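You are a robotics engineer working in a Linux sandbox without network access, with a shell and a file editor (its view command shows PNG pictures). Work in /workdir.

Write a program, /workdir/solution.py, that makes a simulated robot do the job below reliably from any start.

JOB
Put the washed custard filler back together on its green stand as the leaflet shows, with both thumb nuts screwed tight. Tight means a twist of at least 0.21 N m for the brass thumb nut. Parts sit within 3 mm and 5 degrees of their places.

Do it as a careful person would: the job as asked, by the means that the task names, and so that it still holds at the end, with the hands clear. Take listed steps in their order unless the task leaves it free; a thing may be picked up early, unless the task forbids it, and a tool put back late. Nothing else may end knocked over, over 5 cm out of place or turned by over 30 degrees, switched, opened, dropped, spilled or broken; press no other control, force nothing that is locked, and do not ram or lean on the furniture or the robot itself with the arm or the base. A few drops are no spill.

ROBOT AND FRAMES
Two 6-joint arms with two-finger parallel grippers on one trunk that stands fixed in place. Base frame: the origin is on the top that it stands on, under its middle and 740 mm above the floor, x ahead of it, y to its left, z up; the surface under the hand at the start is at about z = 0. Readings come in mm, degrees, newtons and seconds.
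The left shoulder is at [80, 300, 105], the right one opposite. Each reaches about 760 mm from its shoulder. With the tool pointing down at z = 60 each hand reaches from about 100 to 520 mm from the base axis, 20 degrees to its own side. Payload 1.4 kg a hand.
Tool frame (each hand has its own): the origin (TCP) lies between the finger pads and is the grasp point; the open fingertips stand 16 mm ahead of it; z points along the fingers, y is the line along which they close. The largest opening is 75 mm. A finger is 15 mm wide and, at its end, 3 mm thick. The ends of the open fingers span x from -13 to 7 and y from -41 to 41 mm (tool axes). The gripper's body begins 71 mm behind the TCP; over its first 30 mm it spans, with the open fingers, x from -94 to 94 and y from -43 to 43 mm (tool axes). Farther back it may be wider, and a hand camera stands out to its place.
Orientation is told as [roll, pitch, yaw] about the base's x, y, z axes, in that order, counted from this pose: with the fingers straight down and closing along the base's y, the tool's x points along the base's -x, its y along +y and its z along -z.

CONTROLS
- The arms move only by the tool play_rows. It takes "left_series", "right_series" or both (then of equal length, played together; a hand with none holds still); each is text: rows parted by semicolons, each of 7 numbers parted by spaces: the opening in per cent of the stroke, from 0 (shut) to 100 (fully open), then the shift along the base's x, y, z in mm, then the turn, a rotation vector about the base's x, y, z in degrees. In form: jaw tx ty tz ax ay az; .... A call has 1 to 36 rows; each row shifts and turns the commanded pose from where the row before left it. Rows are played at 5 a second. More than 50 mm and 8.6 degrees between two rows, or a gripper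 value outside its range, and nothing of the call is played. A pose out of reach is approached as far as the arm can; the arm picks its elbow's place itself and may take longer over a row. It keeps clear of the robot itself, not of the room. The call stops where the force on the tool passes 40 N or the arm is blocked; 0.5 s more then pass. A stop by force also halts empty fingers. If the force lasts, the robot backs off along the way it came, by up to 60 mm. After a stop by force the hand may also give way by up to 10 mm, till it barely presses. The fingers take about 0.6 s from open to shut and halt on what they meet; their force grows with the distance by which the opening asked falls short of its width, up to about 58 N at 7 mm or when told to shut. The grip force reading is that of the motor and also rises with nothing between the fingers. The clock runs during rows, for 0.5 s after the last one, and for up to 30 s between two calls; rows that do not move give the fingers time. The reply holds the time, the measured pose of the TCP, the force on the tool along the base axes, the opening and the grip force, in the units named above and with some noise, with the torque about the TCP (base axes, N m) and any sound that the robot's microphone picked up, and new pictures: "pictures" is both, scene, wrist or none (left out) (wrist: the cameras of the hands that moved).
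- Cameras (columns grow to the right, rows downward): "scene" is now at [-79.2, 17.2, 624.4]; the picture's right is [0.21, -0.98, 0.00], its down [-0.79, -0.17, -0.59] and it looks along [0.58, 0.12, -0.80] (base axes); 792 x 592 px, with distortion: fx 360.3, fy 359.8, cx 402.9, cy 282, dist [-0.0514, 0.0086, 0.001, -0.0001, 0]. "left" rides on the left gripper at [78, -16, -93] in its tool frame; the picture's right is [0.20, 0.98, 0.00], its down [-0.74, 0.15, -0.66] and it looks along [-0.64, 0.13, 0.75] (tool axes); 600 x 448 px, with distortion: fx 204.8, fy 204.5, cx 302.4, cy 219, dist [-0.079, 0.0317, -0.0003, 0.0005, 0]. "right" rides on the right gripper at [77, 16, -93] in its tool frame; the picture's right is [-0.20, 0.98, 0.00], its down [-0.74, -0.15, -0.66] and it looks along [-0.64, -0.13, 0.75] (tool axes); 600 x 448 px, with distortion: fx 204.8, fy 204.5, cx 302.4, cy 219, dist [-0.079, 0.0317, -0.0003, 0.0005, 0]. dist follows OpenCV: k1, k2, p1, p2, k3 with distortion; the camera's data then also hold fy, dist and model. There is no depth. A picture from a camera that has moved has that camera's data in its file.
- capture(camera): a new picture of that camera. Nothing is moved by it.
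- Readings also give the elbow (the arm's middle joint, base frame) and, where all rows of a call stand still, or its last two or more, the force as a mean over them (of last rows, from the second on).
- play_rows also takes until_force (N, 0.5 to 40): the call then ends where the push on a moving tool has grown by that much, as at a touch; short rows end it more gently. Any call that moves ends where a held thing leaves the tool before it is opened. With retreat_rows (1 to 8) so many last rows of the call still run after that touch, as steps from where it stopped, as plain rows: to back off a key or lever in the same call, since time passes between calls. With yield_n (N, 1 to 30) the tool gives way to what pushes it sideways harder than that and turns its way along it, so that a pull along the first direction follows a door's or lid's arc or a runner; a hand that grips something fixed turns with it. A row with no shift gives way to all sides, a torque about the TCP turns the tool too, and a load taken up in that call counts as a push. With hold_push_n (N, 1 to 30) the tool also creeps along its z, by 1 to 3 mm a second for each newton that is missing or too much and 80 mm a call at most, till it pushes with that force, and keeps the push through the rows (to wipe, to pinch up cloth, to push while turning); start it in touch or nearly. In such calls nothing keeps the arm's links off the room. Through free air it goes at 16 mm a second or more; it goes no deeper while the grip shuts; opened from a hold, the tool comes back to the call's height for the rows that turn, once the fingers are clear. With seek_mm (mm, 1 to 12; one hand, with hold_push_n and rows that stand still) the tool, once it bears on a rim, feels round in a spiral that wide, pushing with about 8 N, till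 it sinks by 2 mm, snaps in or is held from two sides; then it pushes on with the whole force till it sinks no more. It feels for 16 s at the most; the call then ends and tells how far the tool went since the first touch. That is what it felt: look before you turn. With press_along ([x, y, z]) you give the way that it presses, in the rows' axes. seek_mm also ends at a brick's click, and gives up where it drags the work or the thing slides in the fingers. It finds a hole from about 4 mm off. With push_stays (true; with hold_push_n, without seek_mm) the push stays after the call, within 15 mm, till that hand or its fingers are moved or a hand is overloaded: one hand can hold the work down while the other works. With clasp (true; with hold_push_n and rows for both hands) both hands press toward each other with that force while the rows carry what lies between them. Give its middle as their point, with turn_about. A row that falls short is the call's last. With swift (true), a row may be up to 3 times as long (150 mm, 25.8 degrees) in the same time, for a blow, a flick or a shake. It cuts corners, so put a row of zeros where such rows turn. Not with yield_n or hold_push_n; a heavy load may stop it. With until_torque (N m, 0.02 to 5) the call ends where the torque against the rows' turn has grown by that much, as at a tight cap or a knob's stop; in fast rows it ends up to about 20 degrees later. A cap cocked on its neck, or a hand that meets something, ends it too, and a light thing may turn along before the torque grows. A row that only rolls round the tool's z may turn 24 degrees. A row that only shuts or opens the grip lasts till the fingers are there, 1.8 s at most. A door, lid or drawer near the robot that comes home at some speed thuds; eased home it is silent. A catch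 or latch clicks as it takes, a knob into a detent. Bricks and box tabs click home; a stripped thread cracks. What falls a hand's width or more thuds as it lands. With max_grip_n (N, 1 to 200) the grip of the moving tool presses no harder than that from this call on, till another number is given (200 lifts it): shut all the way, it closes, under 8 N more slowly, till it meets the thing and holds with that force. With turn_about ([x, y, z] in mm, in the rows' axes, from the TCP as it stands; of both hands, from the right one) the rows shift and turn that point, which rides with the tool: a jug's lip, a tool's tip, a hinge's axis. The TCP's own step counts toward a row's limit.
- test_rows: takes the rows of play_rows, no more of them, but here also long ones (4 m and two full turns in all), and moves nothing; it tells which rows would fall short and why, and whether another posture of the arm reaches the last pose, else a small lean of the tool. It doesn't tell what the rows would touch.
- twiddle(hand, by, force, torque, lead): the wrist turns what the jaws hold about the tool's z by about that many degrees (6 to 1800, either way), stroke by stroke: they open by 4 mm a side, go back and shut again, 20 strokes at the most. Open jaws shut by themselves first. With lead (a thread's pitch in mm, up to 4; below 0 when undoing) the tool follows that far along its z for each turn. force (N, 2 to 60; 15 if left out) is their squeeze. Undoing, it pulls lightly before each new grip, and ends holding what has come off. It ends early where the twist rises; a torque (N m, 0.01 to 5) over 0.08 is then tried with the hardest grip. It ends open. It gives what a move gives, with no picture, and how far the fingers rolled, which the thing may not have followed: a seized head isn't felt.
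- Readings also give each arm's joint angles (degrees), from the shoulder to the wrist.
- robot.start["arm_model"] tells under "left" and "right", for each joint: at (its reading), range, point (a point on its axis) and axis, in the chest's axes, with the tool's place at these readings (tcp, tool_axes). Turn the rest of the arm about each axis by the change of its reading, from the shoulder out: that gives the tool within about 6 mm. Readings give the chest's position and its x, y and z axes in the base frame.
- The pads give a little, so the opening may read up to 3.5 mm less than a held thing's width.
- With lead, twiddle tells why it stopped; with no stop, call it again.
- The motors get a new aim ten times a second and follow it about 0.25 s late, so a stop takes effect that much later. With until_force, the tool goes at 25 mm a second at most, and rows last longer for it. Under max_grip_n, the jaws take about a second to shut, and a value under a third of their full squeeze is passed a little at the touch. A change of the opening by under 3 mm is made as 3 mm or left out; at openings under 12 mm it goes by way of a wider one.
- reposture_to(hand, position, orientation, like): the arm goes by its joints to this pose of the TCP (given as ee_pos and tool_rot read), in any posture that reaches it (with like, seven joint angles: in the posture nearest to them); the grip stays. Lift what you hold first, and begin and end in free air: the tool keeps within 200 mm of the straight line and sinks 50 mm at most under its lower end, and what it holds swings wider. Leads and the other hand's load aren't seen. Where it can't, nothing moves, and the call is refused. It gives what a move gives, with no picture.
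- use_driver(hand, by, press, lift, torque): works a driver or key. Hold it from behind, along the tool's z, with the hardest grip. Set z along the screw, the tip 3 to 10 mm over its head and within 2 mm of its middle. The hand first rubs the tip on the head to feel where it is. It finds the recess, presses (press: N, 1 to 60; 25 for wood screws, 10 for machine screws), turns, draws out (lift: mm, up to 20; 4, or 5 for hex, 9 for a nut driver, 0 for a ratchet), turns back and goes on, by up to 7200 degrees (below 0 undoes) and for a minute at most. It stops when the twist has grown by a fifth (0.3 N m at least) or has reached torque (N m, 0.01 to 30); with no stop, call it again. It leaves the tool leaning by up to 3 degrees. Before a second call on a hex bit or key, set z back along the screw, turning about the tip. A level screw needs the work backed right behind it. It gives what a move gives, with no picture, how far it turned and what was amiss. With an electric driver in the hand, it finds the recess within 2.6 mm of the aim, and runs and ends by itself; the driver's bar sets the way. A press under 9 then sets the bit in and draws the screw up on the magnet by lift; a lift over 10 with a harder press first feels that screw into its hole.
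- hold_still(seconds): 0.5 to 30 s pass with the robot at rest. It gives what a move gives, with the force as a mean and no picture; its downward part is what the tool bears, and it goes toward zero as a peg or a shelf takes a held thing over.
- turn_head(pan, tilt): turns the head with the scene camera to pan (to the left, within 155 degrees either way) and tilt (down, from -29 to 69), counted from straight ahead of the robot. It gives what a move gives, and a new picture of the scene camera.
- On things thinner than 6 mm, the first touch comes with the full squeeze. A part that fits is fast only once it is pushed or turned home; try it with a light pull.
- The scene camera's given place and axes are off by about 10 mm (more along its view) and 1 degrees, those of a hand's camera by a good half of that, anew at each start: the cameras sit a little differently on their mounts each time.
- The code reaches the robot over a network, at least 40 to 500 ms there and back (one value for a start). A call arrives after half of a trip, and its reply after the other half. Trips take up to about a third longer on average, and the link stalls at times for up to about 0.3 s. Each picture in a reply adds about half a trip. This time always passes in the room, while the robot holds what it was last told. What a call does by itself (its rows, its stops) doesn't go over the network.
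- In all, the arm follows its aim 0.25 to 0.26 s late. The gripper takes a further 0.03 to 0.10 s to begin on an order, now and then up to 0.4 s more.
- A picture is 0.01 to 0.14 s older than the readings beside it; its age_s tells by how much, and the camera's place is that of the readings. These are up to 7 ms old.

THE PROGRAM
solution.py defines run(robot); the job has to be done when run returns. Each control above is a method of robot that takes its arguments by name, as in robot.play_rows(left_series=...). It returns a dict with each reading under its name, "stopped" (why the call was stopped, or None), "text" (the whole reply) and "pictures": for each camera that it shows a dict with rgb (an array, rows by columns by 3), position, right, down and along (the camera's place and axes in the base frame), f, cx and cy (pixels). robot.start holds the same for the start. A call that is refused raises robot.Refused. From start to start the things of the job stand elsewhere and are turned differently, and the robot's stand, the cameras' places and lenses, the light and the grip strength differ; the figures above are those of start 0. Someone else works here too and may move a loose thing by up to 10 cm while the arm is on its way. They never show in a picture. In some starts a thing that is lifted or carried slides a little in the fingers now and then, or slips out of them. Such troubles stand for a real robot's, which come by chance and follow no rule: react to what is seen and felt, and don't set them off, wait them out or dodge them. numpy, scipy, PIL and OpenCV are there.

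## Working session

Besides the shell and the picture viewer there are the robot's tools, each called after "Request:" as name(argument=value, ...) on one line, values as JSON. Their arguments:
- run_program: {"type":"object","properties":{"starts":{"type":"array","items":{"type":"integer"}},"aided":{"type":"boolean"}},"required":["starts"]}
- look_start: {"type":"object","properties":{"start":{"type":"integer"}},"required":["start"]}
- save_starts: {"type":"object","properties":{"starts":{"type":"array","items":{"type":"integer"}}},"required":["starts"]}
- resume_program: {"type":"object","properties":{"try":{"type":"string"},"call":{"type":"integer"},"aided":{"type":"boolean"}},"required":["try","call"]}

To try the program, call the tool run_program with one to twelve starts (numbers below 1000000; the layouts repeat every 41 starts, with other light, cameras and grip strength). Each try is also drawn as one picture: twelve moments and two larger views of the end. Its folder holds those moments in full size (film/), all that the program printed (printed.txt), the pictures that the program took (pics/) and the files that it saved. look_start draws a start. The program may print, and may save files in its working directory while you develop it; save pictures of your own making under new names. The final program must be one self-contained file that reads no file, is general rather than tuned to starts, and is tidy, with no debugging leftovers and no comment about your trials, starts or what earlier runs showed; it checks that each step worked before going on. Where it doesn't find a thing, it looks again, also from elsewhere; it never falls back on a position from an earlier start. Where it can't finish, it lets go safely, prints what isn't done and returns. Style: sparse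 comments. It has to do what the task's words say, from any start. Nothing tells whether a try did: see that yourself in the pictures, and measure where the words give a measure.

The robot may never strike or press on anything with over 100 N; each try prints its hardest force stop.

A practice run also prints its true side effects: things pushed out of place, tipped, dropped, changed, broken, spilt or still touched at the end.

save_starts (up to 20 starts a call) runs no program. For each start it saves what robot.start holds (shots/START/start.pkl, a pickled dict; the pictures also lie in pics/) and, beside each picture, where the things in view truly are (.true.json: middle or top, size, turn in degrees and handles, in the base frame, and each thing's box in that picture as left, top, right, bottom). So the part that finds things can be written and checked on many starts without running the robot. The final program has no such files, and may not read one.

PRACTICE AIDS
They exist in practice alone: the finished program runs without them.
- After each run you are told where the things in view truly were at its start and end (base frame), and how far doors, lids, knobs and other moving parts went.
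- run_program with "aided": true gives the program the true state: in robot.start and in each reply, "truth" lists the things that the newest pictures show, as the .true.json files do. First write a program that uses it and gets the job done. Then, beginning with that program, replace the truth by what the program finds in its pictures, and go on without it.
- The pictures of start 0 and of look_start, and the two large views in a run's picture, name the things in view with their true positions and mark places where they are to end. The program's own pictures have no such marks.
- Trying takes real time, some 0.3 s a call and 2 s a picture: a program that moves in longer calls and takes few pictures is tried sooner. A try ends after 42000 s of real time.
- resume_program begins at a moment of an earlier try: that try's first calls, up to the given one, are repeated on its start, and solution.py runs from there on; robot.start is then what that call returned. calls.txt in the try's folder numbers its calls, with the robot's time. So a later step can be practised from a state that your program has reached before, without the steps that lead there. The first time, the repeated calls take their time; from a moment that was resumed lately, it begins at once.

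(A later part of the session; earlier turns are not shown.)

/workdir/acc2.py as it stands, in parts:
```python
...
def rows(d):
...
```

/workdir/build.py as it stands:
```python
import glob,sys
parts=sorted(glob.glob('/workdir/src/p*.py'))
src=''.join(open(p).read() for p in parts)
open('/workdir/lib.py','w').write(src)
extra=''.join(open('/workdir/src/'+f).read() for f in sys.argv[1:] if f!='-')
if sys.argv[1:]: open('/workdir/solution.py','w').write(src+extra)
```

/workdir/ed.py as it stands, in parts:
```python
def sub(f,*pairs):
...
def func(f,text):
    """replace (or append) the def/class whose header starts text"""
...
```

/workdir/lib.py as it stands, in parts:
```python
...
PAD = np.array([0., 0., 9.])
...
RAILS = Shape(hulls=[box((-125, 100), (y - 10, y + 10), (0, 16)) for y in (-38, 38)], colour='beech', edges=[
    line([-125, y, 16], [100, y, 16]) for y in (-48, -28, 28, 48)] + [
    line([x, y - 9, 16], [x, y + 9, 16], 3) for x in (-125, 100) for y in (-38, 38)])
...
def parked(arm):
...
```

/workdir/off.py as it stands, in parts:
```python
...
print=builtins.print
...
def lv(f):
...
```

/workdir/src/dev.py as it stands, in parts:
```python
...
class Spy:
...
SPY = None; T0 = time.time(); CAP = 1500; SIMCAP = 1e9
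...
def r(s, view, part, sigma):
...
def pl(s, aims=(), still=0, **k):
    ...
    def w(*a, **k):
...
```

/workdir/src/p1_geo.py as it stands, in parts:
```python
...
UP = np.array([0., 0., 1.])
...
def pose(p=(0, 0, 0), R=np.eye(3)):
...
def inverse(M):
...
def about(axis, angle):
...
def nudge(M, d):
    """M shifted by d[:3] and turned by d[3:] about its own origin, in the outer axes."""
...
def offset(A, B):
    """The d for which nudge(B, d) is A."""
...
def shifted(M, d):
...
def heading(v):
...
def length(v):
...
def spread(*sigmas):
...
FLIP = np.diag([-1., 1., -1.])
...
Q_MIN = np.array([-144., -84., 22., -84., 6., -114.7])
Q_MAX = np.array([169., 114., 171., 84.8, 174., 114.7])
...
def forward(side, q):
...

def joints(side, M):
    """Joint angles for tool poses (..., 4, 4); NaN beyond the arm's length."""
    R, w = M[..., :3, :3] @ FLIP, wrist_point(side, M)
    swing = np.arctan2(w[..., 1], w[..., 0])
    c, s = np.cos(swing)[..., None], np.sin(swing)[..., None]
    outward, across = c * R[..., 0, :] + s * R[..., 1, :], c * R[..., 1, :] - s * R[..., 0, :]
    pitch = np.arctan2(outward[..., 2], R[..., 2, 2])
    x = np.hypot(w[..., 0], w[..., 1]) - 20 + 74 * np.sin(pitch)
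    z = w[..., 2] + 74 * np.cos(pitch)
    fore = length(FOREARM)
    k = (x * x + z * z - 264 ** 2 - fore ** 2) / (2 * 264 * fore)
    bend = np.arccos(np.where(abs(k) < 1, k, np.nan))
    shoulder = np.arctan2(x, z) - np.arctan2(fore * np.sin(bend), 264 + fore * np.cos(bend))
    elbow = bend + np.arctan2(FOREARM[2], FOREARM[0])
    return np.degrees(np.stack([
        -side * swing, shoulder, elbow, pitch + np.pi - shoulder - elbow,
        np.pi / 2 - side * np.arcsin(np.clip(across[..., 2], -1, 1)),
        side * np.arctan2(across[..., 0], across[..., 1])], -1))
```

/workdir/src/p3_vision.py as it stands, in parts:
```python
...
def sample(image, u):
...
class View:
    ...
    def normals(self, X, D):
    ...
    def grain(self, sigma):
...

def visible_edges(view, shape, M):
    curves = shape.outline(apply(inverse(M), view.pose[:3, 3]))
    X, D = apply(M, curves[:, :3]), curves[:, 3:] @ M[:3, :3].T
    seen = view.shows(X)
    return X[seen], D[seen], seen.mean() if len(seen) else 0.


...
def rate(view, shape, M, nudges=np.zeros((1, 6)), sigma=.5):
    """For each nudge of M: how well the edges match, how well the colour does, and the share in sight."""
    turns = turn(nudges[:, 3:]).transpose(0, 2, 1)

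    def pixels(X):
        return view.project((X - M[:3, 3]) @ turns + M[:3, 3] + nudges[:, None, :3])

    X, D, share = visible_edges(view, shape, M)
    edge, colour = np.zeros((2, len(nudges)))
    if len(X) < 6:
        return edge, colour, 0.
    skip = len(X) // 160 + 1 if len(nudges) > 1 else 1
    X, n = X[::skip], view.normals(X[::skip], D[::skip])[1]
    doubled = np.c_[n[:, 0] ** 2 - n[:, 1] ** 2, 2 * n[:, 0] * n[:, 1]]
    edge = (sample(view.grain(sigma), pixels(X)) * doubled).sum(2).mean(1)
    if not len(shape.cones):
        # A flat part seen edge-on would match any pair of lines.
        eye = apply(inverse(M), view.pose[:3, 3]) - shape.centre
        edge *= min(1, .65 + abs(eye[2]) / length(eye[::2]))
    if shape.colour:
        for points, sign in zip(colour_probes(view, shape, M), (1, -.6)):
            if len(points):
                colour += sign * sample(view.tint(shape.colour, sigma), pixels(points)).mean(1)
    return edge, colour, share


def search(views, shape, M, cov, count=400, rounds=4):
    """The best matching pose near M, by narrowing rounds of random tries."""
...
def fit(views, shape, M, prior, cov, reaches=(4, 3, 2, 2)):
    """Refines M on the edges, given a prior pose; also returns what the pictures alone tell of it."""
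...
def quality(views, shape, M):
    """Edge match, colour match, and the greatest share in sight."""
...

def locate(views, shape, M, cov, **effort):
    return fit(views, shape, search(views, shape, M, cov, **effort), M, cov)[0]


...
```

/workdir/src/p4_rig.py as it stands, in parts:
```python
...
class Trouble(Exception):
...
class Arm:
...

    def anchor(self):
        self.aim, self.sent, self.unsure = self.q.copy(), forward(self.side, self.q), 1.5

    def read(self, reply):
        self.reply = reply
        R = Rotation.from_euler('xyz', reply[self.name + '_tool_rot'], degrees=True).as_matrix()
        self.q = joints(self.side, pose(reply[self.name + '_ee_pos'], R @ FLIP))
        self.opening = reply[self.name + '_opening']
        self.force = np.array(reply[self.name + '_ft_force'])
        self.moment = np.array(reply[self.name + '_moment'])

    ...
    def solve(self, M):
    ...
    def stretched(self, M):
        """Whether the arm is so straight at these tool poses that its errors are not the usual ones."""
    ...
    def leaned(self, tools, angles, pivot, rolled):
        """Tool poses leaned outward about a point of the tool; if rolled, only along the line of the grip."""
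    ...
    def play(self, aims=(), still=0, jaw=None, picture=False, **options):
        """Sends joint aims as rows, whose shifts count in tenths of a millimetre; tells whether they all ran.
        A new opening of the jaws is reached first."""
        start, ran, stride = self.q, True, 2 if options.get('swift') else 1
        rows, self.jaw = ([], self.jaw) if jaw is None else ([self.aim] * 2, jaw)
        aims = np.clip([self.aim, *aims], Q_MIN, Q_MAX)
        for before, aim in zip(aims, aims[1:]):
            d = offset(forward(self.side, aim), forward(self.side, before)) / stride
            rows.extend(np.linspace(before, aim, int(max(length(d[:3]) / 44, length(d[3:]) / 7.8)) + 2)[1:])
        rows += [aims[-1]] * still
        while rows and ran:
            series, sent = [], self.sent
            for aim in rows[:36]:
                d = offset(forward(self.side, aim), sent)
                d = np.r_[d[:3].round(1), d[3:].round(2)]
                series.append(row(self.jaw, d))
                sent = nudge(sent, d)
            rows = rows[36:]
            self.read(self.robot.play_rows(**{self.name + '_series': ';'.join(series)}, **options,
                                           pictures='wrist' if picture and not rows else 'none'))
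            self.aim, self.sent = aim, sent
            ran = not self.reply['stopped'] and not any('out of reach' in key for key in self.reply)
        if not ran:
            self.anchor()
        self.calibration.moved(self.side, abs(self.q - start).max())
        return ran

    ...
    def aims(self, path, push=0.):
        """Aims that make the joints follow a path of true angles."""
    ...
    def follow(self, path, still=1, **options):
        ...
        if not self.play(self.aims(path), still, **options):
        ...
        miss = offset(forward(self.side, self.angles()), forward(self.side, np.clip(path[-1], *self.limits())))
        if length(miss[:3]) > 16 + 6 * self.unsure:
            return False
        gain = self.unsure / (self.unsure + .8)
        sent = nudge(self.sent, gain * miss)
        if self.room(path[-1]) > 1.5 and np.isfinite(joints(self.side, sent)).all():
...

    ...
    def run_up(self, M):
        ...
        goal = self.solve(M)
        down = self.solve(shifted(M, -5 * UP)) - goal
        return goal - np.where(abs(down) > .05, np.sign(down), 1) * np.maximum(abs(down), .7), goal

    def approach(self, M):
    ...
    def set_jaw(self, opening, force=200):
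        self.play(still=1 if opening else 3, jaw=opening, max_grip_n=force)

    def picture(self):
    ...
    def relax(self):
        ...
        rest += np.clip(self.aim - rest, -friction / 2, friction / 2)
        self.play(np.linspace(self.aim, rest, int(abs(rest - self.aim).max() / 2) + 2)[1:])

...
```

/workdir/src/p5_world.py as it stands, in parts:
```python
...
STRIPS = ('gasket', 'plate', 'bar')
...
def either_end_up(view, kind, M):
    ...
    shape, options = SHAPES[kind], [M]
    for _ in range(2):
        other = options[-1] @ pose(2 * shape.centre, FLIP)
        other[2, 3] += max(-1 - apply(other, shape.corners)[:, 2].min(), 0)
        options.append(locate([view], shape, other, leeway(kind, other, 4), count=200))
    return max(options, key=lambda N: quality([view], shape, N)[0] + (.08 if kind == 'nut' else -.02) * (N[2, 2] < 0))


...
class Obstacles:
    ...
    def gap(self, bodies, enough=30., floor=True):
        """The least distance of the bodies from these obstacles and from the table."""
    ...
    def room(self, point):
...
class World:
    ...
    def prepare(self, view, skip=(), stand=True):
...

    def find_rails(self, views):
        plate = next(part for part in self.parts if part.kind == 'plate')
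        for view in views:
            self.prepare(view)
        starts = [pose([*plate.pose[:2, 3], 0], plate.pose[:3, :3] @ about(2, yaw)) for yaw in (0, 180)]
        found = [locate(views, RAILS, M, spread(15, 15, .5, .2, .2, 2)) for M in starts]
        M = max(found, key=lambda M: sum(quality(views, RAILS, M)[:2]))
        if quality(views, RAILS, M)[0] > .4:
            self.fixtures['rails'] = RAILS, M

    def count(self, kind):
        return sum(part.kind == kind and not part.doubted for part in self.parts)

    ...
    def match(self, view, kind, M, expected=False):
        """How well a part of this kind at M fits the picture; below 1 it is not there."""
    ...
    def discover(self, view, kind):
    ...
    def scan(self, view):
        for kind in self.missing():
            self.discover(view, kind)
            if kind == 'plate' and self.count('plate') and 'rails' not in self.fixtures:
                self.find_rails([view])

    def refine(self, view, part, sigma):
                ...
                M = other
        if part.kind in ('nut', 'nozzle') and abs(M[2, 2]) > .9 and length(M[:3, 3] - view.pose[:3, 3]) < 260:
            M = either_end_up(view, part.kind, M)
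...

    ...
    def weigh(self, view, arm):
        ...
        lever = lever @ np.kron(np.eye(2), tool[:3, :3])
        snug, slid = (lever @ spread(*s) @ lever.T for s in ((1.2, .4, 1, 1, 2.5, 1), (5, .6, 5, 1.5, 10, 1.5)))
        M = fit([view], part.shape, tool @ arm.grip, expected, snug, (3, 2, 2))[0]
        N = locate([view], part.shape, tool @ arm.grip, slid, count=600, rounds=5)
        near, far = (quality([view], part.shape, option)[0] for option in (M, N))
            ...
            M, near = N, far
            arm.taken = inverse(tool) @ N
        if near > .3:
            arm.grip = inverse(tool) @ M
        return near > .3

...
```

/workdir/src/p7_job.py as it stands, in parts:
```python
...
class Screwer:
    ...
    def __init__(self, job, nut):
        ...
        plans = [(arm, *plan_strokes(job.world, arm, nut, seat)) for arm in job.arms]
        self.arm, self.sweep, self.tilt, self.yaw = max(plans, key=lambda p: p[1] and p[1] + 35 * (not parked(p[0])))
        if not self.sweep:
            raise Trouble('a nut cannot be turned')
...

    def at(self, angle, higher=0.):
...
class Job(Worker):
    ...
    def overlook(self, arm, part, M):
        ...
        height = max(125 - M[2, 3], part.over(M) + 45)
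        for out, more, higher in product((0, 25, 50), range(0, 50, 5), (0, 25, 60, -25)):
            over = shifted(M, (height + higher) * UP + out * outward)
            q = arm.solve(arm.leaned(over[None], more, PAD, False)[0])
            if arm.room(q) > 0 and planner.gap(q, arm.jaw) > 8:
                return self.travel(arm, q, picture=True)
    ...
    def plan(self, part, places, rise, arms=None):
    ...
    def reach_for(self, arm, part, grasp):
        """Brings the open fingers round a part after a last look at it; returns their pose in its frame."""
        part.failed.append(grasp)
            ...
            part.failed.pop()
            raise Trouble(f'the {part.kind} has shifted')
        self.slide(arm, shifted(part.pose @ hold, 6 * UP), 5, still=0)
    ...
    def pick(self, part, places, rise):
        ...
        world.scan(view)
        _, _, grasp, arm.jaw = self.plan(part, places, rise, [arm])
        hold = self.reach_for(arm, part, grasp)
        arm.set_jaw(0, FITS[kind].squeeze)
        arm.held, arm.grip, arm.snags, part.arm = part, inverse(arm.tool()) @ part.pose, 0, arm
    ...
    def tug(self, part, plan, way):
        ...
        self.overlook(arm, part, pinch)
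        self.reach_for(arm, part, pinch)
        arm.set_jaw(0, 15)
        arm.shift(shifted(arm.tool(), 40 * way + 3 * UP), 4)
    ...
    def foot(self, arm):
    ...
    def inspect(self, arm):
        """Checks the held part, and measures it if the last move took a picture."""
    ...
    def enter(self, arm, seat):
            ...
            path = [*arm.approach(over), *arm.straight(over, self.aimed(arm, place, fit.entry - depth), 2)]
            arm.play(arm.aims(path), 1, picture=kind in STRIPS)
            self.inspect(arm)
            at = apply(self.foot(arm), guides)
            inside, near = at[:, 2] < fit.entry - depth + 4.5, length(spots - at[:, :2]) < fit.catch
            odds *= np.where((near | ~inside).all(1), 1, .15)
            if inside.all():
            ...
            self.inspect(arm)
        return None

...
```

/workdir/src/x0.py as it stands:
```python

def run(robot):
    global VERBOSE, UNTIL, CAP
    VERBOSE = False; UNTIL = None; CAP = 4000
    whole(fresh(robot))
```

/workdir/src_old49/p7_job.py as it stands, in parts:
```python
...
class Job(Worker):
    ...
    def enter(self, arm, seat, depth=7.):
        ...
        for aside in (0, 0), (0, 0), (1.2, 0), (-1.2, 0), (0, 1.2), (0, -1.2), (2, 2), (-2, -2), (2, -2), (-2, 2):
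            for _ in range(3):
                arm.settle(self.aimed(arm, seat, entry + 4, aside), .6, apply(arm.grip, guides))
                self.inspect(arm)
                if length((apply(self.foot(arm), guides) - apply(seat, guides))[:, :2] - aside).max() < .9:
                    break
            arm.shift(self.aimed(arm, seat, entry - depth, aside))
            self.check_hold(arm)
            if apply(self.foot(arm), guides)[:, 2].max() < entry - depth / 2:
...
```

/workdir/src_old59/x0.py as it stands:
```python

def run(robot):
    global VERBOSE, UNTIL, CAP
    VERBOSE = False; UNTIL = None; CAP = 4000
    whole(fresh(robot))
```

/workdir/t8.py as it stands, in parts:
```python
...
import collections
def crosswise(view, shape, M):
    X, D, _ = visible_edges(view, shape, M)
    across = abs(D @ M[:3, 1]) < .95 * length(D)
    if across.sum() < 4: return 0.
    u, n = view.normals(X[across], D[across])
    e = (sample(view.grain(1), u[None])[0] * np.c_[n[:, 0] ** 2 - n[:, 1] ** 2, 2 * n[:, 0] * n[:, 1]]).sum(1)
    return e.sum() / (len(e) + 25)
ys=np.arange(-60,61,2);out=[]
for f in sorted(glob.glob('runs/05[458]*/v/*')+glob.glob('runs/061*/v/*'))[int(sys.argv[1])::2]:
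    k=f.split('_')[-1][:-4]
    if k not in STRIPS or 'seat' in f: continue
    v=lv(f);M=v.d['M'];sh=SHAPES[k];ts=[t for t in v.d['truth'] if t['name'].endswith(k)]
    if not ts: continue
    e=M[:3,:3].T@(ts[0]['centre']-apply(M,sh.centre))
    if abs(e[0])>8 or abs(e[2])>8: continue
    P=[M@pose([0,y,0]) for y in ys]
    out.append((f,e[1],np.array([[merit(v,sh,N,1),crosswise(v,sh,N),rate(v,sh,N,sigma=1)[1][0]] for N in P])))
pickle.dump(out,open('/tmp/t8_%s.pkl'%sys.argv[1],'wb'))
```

```bash
cd /workdir && cp -r src src_old61 && cat > /tmp/e.py <<'E'
from ed import *
sub('p1_geo.py','''def joints(side, M):
    """Joint angles for tool poses (..., 4, 4); NaN beyond the arm's length."""''','''def joints(side, M, nearest=False):
    """Joint angles for tool poses (..., 4, 4); beyond the arm's length they are NaN, or the nearest."""''',
"np.arccos(np.where(abs(k) < 1, k, np.nan))","np.arccos(np.where(abs(k) < 1, k, np.sign(k) if nearest else np.nan))")
sub('p4_rig.py','''    def anchor(self):
        self.aim, self.sent, self.unsure = self.q.copy(), forward(self.side, self.q), 1.5
''','''    def anchor(self, asked=None, short=None):
        """After a stop the robot aims at where the tool is; after a row that fell short by so many
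        millimetres and degrees, at a pose that much nearer to it than the one asked."""
        self.sent = forward(self.side, self.q)
        if short:
            d = offset(self.sent, asked).reshape(2, 3)
            self.sent = nudge(asked, (d.T * np.minimum(1, np.float64(short) / (length(d) + 1e-6))).T.ravel())
        self.aim, self.unsure = joints(self.side, self.sent, True), 1.5
''',"R @ FLIP))\n        self.opening","R @ FLIP), True)\n        self.opening",
'''        aims = np.clip([self.aim, *aims], Q_MIN, Q_MAX)
''','''        aims = np.clip([self.aim, *aims], Q_MIN, Q_MAX)
        if not np.isfinite(aims).all():
            raise Trouble('a move is out of reach')
''',
'''            series, sent = [], self.sent
            for aim in rows[:36]:
                d = offset(forward(self.side, aim), sent)
''','''            series, asked = [], [self.sent]
            for aim in rows[:36]:
                d = offset(forward(self.side, aim), asked[-1])
''','''                sent = nudge(sent, d)
            rows''','''                asked.append(nudge(asked[-1], d))
            rows''','''            self.aim, self.sent = aim, sent
            ran = not self.reply['stopped'] and not any('out of reach' in key for key in self.reply)
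        if not ran:
            self.anchor()
''','''            self.aim, self.sent = aim, asked[-1]
            notes = [str(note) for key, note in self.reply.items() if 'out of reach' in key]
            short = re.search(r'row (\\d+):.*? by ([\\d.]+) mm and ([\\d.]+)', ' '.join(notes))
            ran = not self.reply['stopped'] and not notes
            if short and not self.reply['stopped']:
                self.anchor(asked[int(short[1])], short.groups()[1:])
            elif not ran:
                self.anchor()
''','''        if length(miss[:3]) > 16 + 6 * self.unsure:
            return False
''','''        if length(miss[:3]) > 16 + 6 * self.unsure:
            self.unsure += 1.5
            return False
''','''        self.play(still=1 if opening else 3, jaw=opening, max_grip_n=force)
''','''        for _ in range(2):
            if self.play(still=1 if opening else 3, jaw=opening, max_grip_n=force):
                break
''',"int(abs(rest - self.aim).max() / 2) + 2)[1:])","int(abs(rest - self.aim).max()) + 2)[1:])",
'''        down = self.solve(shifted(M, -5 * UP)) - goal
        return goal - np.where(abs(down) > .05, np.sign(down), 1) * np.maximum(abs(down), .7), goal''',
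'''        down = self.solve(shifted(M, -5 * UP)) - goal
        down /= max(1, abs(down).max() / 2.5)
        return goal - np.where(abs(down) > .05, np.sign(down), 1) * np.maximum(abs(down), .7), goal''')
sub('p3_vision.py','''def locate(''','''def crosswise(view, shape, M):
    """How well the ends and holes of a strip match."""
    X, D, _ = visible_edges(view, shape, M)
    across = abs(D @ M[:3, 1]) < .95 * length(D)
    if not across.any():
        return 0.
    u, n = view.normals(X[across], D[across])
    return max((sample(view.grain(1), u[None]) * doubled(n)).sum() / (len(u) + 25), 0)


def aligned(view, shape, M):
    """M, or the place along a strip's own line where its ends and holes match far better."""
    best = max((M @ pose([0, y, 0]) for y in range(-50, 51, 2)), key=lambda place: crosswise(view, shape, place))
    return best if crosswise(view, shape, best) > 2 * crosswise(view, shape, M) + .09 else M


def locate(''','''    doubled = np.c_[n[:, 0] ** 2 - n[:, 1] ** 2, 2 * n[:, 0] * n[:, 1]]
    edge = (sample(view.grain(sigma), pixels(X)) * doubled).sum(2).mean(1)''','''    edge = (sample(view.grain(sigma), pixels(X)) * doubled(n)).sum(2).mean(1)''',
'''def visible_edges(''','''def doubled(n):
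    return np.c_[n[:, 0] ** 2 - n[:, 1] ** 2, 2 * n[:, 0] * n[:, 1]]


def visible_edges(''')
sub('p5_world.py','''        if part.kind in ('nut', 'nozzle') and abs(M[2, 2])''','''        if part.kind in STRIPS:
            M = aligned(view, part.shape, M)
        if part.kind in ('nut', 'nozzle') and abs(M[2, 2])''',
'''            arm.taken = inverse(tool) @ N
        if near > .3:''','''            arm.taken = inverse(tool) @ N
        if part.kind in STRIPS and (N := aligned(view, part.shape, M)) is not M:
            M, arm.taken = N, inverse(tool) @ N
        if near > .3:''',"snug, slid = (","snug, slack = (","tool @ arm.grip, slid, count","tool @ arm.grip, slack, count",
'''            self.discover(view, kind)
            if kind == 'plate' and self.count('plate') and 'rails' not in self.fixtures:
                self.find_rails([view])
''','''            self.discover(view, kind)
            if kind == 'plate' and 'rails' not in self.fixtures:
                self.find_rails([view])
''')
func('p5_world.py','''
    def find_rails(self, views):
        """Finds the rails on which the plate lies at first."""
        for plate in self.parts:
            if plate.kind == 'plate' and not plate.strayed:
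                views = [self.prepare(view) for view in views]
                starts = [pose([*plate.pose[:2, 3], 0], about(2, heading(plate.pose[:3, 0]) + yaw)) for yaw in (0, 180)]
                found = [locate(views, RAILS, M, spread(s, s, .5, .2, .2, s / 8)) for M in starts for s in (5, 15)]
                M = max(found, key=lambda option: sum(quality(views, RAILS, option)[:2]))
                if sum(quality(views, RAILS, M)[:2]) > .4:
                    self.fixtures['rails'] = RAILS, M
''')
sub('p7_job.py','''        for out, more, higher in product((0, 25, 50), range(0, 50, 5), (0, 25, 60, -25)):
            over = shifted(M, (height + higher) * UP + out * outward)
            q = arm.solve(arm.leaned(over[None], more, PAD, False)[0])
            if arm.room(q) > 0 and planner.gap(q, arm.jaw) > 8:''','''        options = product((0, 25, 50, -25, -50), range(0, 50, 5), (0, 25, 60, -25))
        for out, more, higher in sorted(options, key=lambda option: np.abs(option) @ [.6, 1, .08]):
            over = arm.leaned(shifted(M, (height + higher) * UP + out * outward)[None], more, PAD, False)[0]
            q = arm.solve(over)
            if arm.room(q) > 0 and not arm.stretched(over) and planner.gap(q, arm.jaw) > 8:''',
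'''        """Brings the open fingers round a part after a last look at it; returns their pose in its frame."""''',
'''        """Brings the open fingers round a part after a last look at it; returns their pose in its frame,
        or None if the part is too far from where it was."""''',
'''            raise Trouble(f'the {part.kind} has shifted')''','''            return None''',
'''        _, _, grasp, arm.jaw = self.plan(part, places, rise, [arm])
        hold = self.reach_for(arm, part, grasp)
''','''        for _ in range(3):
            _, _, grasp, arm.jaw = self.plan(part, places, rise, [arm])
            if (hold := self.reach_for(arm, part, grasp)) is not None:
                break
        else:
            raise Trouble(f'the {kind} keeps shifting')
''','''        self.reach_for(arm, part, pinch)
''','''        if self.reach_for(arm, part, pinch) is None:
            return
''','''        self.arm, self.sweep, self.tilt, self.yaw = max(plans, key=lambda p: p[1] and p[1] + 35 * (not parked(p[0])))
''','''        self.arm, self.sweep, self.tilt, self.yaw = max(plans, key=lambda p: p[1] / (2.5 + parked(p[0]) + p[0].snags))
''','''            arm.play(arm.aims(path), 1, picture=kind in STRIPS)
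            self.inspect(arm)
''','''            arm.play(arm.aims(path), 1, picture=kind in STRIPS)
            if self.foot(arm)[2, 3] > fit.entry - depth + 3.5:
                arm.play(arm.aims(path[-1:], 2.5), 1, picture=kind in STRIPS)
            self.inspect(arm)
''')
E
./py /tmp/e.py; cat > /tmp/a.py <<'E'
from off import *
for d in sorted(glob.glob('runs/055*')+glob.glob('runs/061*')):
    job=at(d[5:],'ready');w=job.world;old=w.fixtures.pop('rails',None)
    vs=[lv(f) for f in sorted(glob.glob('/workdir/'+d+'/v/0[01]*scan.pkl'))];v=[v for v in vs if v.blurred and v.d['call']<=SPY.calls][:2][-1]
    P=v.pose;v.eye=lambda x:P;v.own=[]
    w.find_rails([v]);pl=[p for p in w.parts if p.kind=='plate'][0];new=w.fixtures.pop('rails',None);w.prepare(v)
    print(d[5:],*[('None',) if r is None else ((r[1]-pl.pose)[:2,3].round().tolist(),round(heading(r[1][:3,0])),np.round(quality([v],RAILS,r[1]),2).tolist()) for r in (old,new)])
E
./py /tmp/a.py; ./log.sh 061_start12 . 170 | grep -v '^\[.* q ' | sed -n '/checkpoint plate/,/run_down/p'
```

```text
[223 647s p77] checkpoint plate
[224 654s p78] gauge True [0.77 0.53 0.39] jump [-2.1 1.38 -1.33 0.32 0.11 0.15] stand [347.66 196.36] 176.2
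[227 660s p79] !! play_rows None {left hand out of reach, approached as far as the arm can: "row 1 (row 1: the arm would meet the robots body; short by 5.0 mm and 2.0 deg
[227 660s p79] >> the left arm was stopped: it fell short
[230 662s p79] back_off True
[234 671s p81] !! play_rows None {left hand out of reach, approached as far as the arm can: "row 1 (row 1: the arm would meet the robots body; short by 5.0 mm and 2.0 deg
[234 671s p81] >> the left arm was stopped: it fell short
[237 673s p81] back_off True
[247 697s p84] pick (nut, left, [77, 90, -1.0], 9)
[255 723s p86] enter (nut, ([0.5, 0.3, 0.]))
[257 730s p86] lower [-13.7 -122.2 162.8]
[262 745s p89] on_seat (nut, -122, None)
[262 745s p89] doubt (nut, [355, 319, 8.0], verify)
[262 745s p89] >> the nut is not in its place
[264 748s p90] scan hand [nut] -> [nut] 4.6s
[266 757s p91] scan head [nut] -> [nut] 3.2s
[267 761s p92] scan head [nut] -> [nut] 4.3s
[268 768s p93] adopt nut [373. 320. 164.] lean 42 match 1.06
[268 768s p93] scan head [nut] -> [] 1.9s
[269 775s p94] examine (nut, [370, 317, 164.0], 39, 1.4)
[273 791s p97] refine nut False [-0.02 0. 1.] at [539.65 108.22 1.77] lean 0.2 jump [0. 0. 0. 0. 0. 0.]
[273 791s p97] refine nut False [-0.02 0. 1.] at [539.65 108.22 1.77] lean 0.2 jump [0. 0. 0. 0. 0. 0.]
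[273 791s p97] doubt (nut, [540, 108, 10.0], reject)
[273 791s p97] >> the nut is not where it was
[275 793s p98] adopt nut [528. 203. 10.] lean 0 match 1.31
[275 793s p98] scan hand [nut] -> [] 0.3s
[276 797s p99] examine (nut, [527, 205, 8.0], 0, 1.3)
[285 820s p102] pick (nut, left, [530, 204, 1.0], 17)
[295 849s p105] enter (nut, ([-1.1, 0.6, -0.]))
[296 850s p105] lower [-1.5 122.5 158.1]
[299 854s p106] on_seat (nut, 122, -0.3)
[306 873s p108] pick (nut, left, [363, 318, 157.0], 60)
[310 885s p109] enter (nut, ([-0.2, -0.2, 0.]))
[311 886s p109] lower [0.1 -122.3 158.5]
[314 890s p110] on_seat (nut, -122, -0.0)
[317 899s p112] gauge True [0.86 0.84 0.28] jump [2.41 -0.32 -0.77 -0.02 -0.08 0.] stand [347.1 197.41] 176.25
[368 1041s p112] run_down (False_, left, int64(120), 10, (152.45))Traceback (most recent call last):
  File "/tmp/a.py", line 4, in <module>
    vs=[lv(f) for f in sorted(glob.glob('/workdir/'+d+'/v/0[01]*scan.pkl'))];v=[v for v in vs if v.blurred and v.d['call']<=SPY.calls][:2][-1]
                                                                                                                            ^^^^^^^^^
AttributeError: 'NoneType' object has no attribute 'calls'
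```

```bash
cd /workdir; ls; wc -l src/*.py; python build.py dev.py x0.py && python lint.py
```

```text
__pycache__
acc.py
acc2.py
all.sh
ba.py
base.py
body.py
build.py
cal.py
cal2.py
cals.pkl
cases.py
cases2.py
crop.py
crop2.py
dbg.py
det.py
det2.py
det2s.py
drift.py
ed.py
fitkin.py
g1.py
g2.py
g3.py
g4.py
g5.py
g6.py
g7.py
g8.py
g9.py
geo.py
grip.pkl
guard_d.pkl
guard_in.pkl
kin.py
last.sh
lib.py
lint.py
log.sh
mont.py
mv.py
nutatt.py
off.py
pics
pl.py
plays.py
pn.py
prof.py
prof2.py
prof3.py
prof4.py
pt.py
py
runs
seat.py
seat_s.py
sfm.py
shots
sight.pkl
sim.py
solution.py
src
src_old43
src_old49
src_old50
src_old54
src_old55
src_old59
src_old61
start0
t1.py
t2.py
t3.py
t4.py
t5.py
t6.py
t7.py
t8.py
tab.py
tr.py
views0.pkl
vis.py
why.py
   192 src/dev.py
   125 src/p1_geo.py
   200 src/p2_shapes.py
   276 src/p3_vision.py
   350 src/p4_rig.py
   386 src/p5_world.py
   368 src/p6_plan.py
   748 src/p7_job.py
     5 src/x0.py
    22 src/x1.py
    45 src/x2.py
     8 src/x3.py
  2725 total
unused globals set()
attrs never set ['cost', 'simplices', 'width', 'OPEN', 'start', 'SLACK', 'search', 'STIFFNESS', 'turn_head', 'Refused', 'DRIFT', 'STAND', 'entry', 'play_rows', 'test_rows', 'SAG', 'FRICTION', 'catch', 'equations', 'SCENE', 'groups', 'CENTRES']
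attrs never read ['force']
long lines 12
unused palm {'side'}
```

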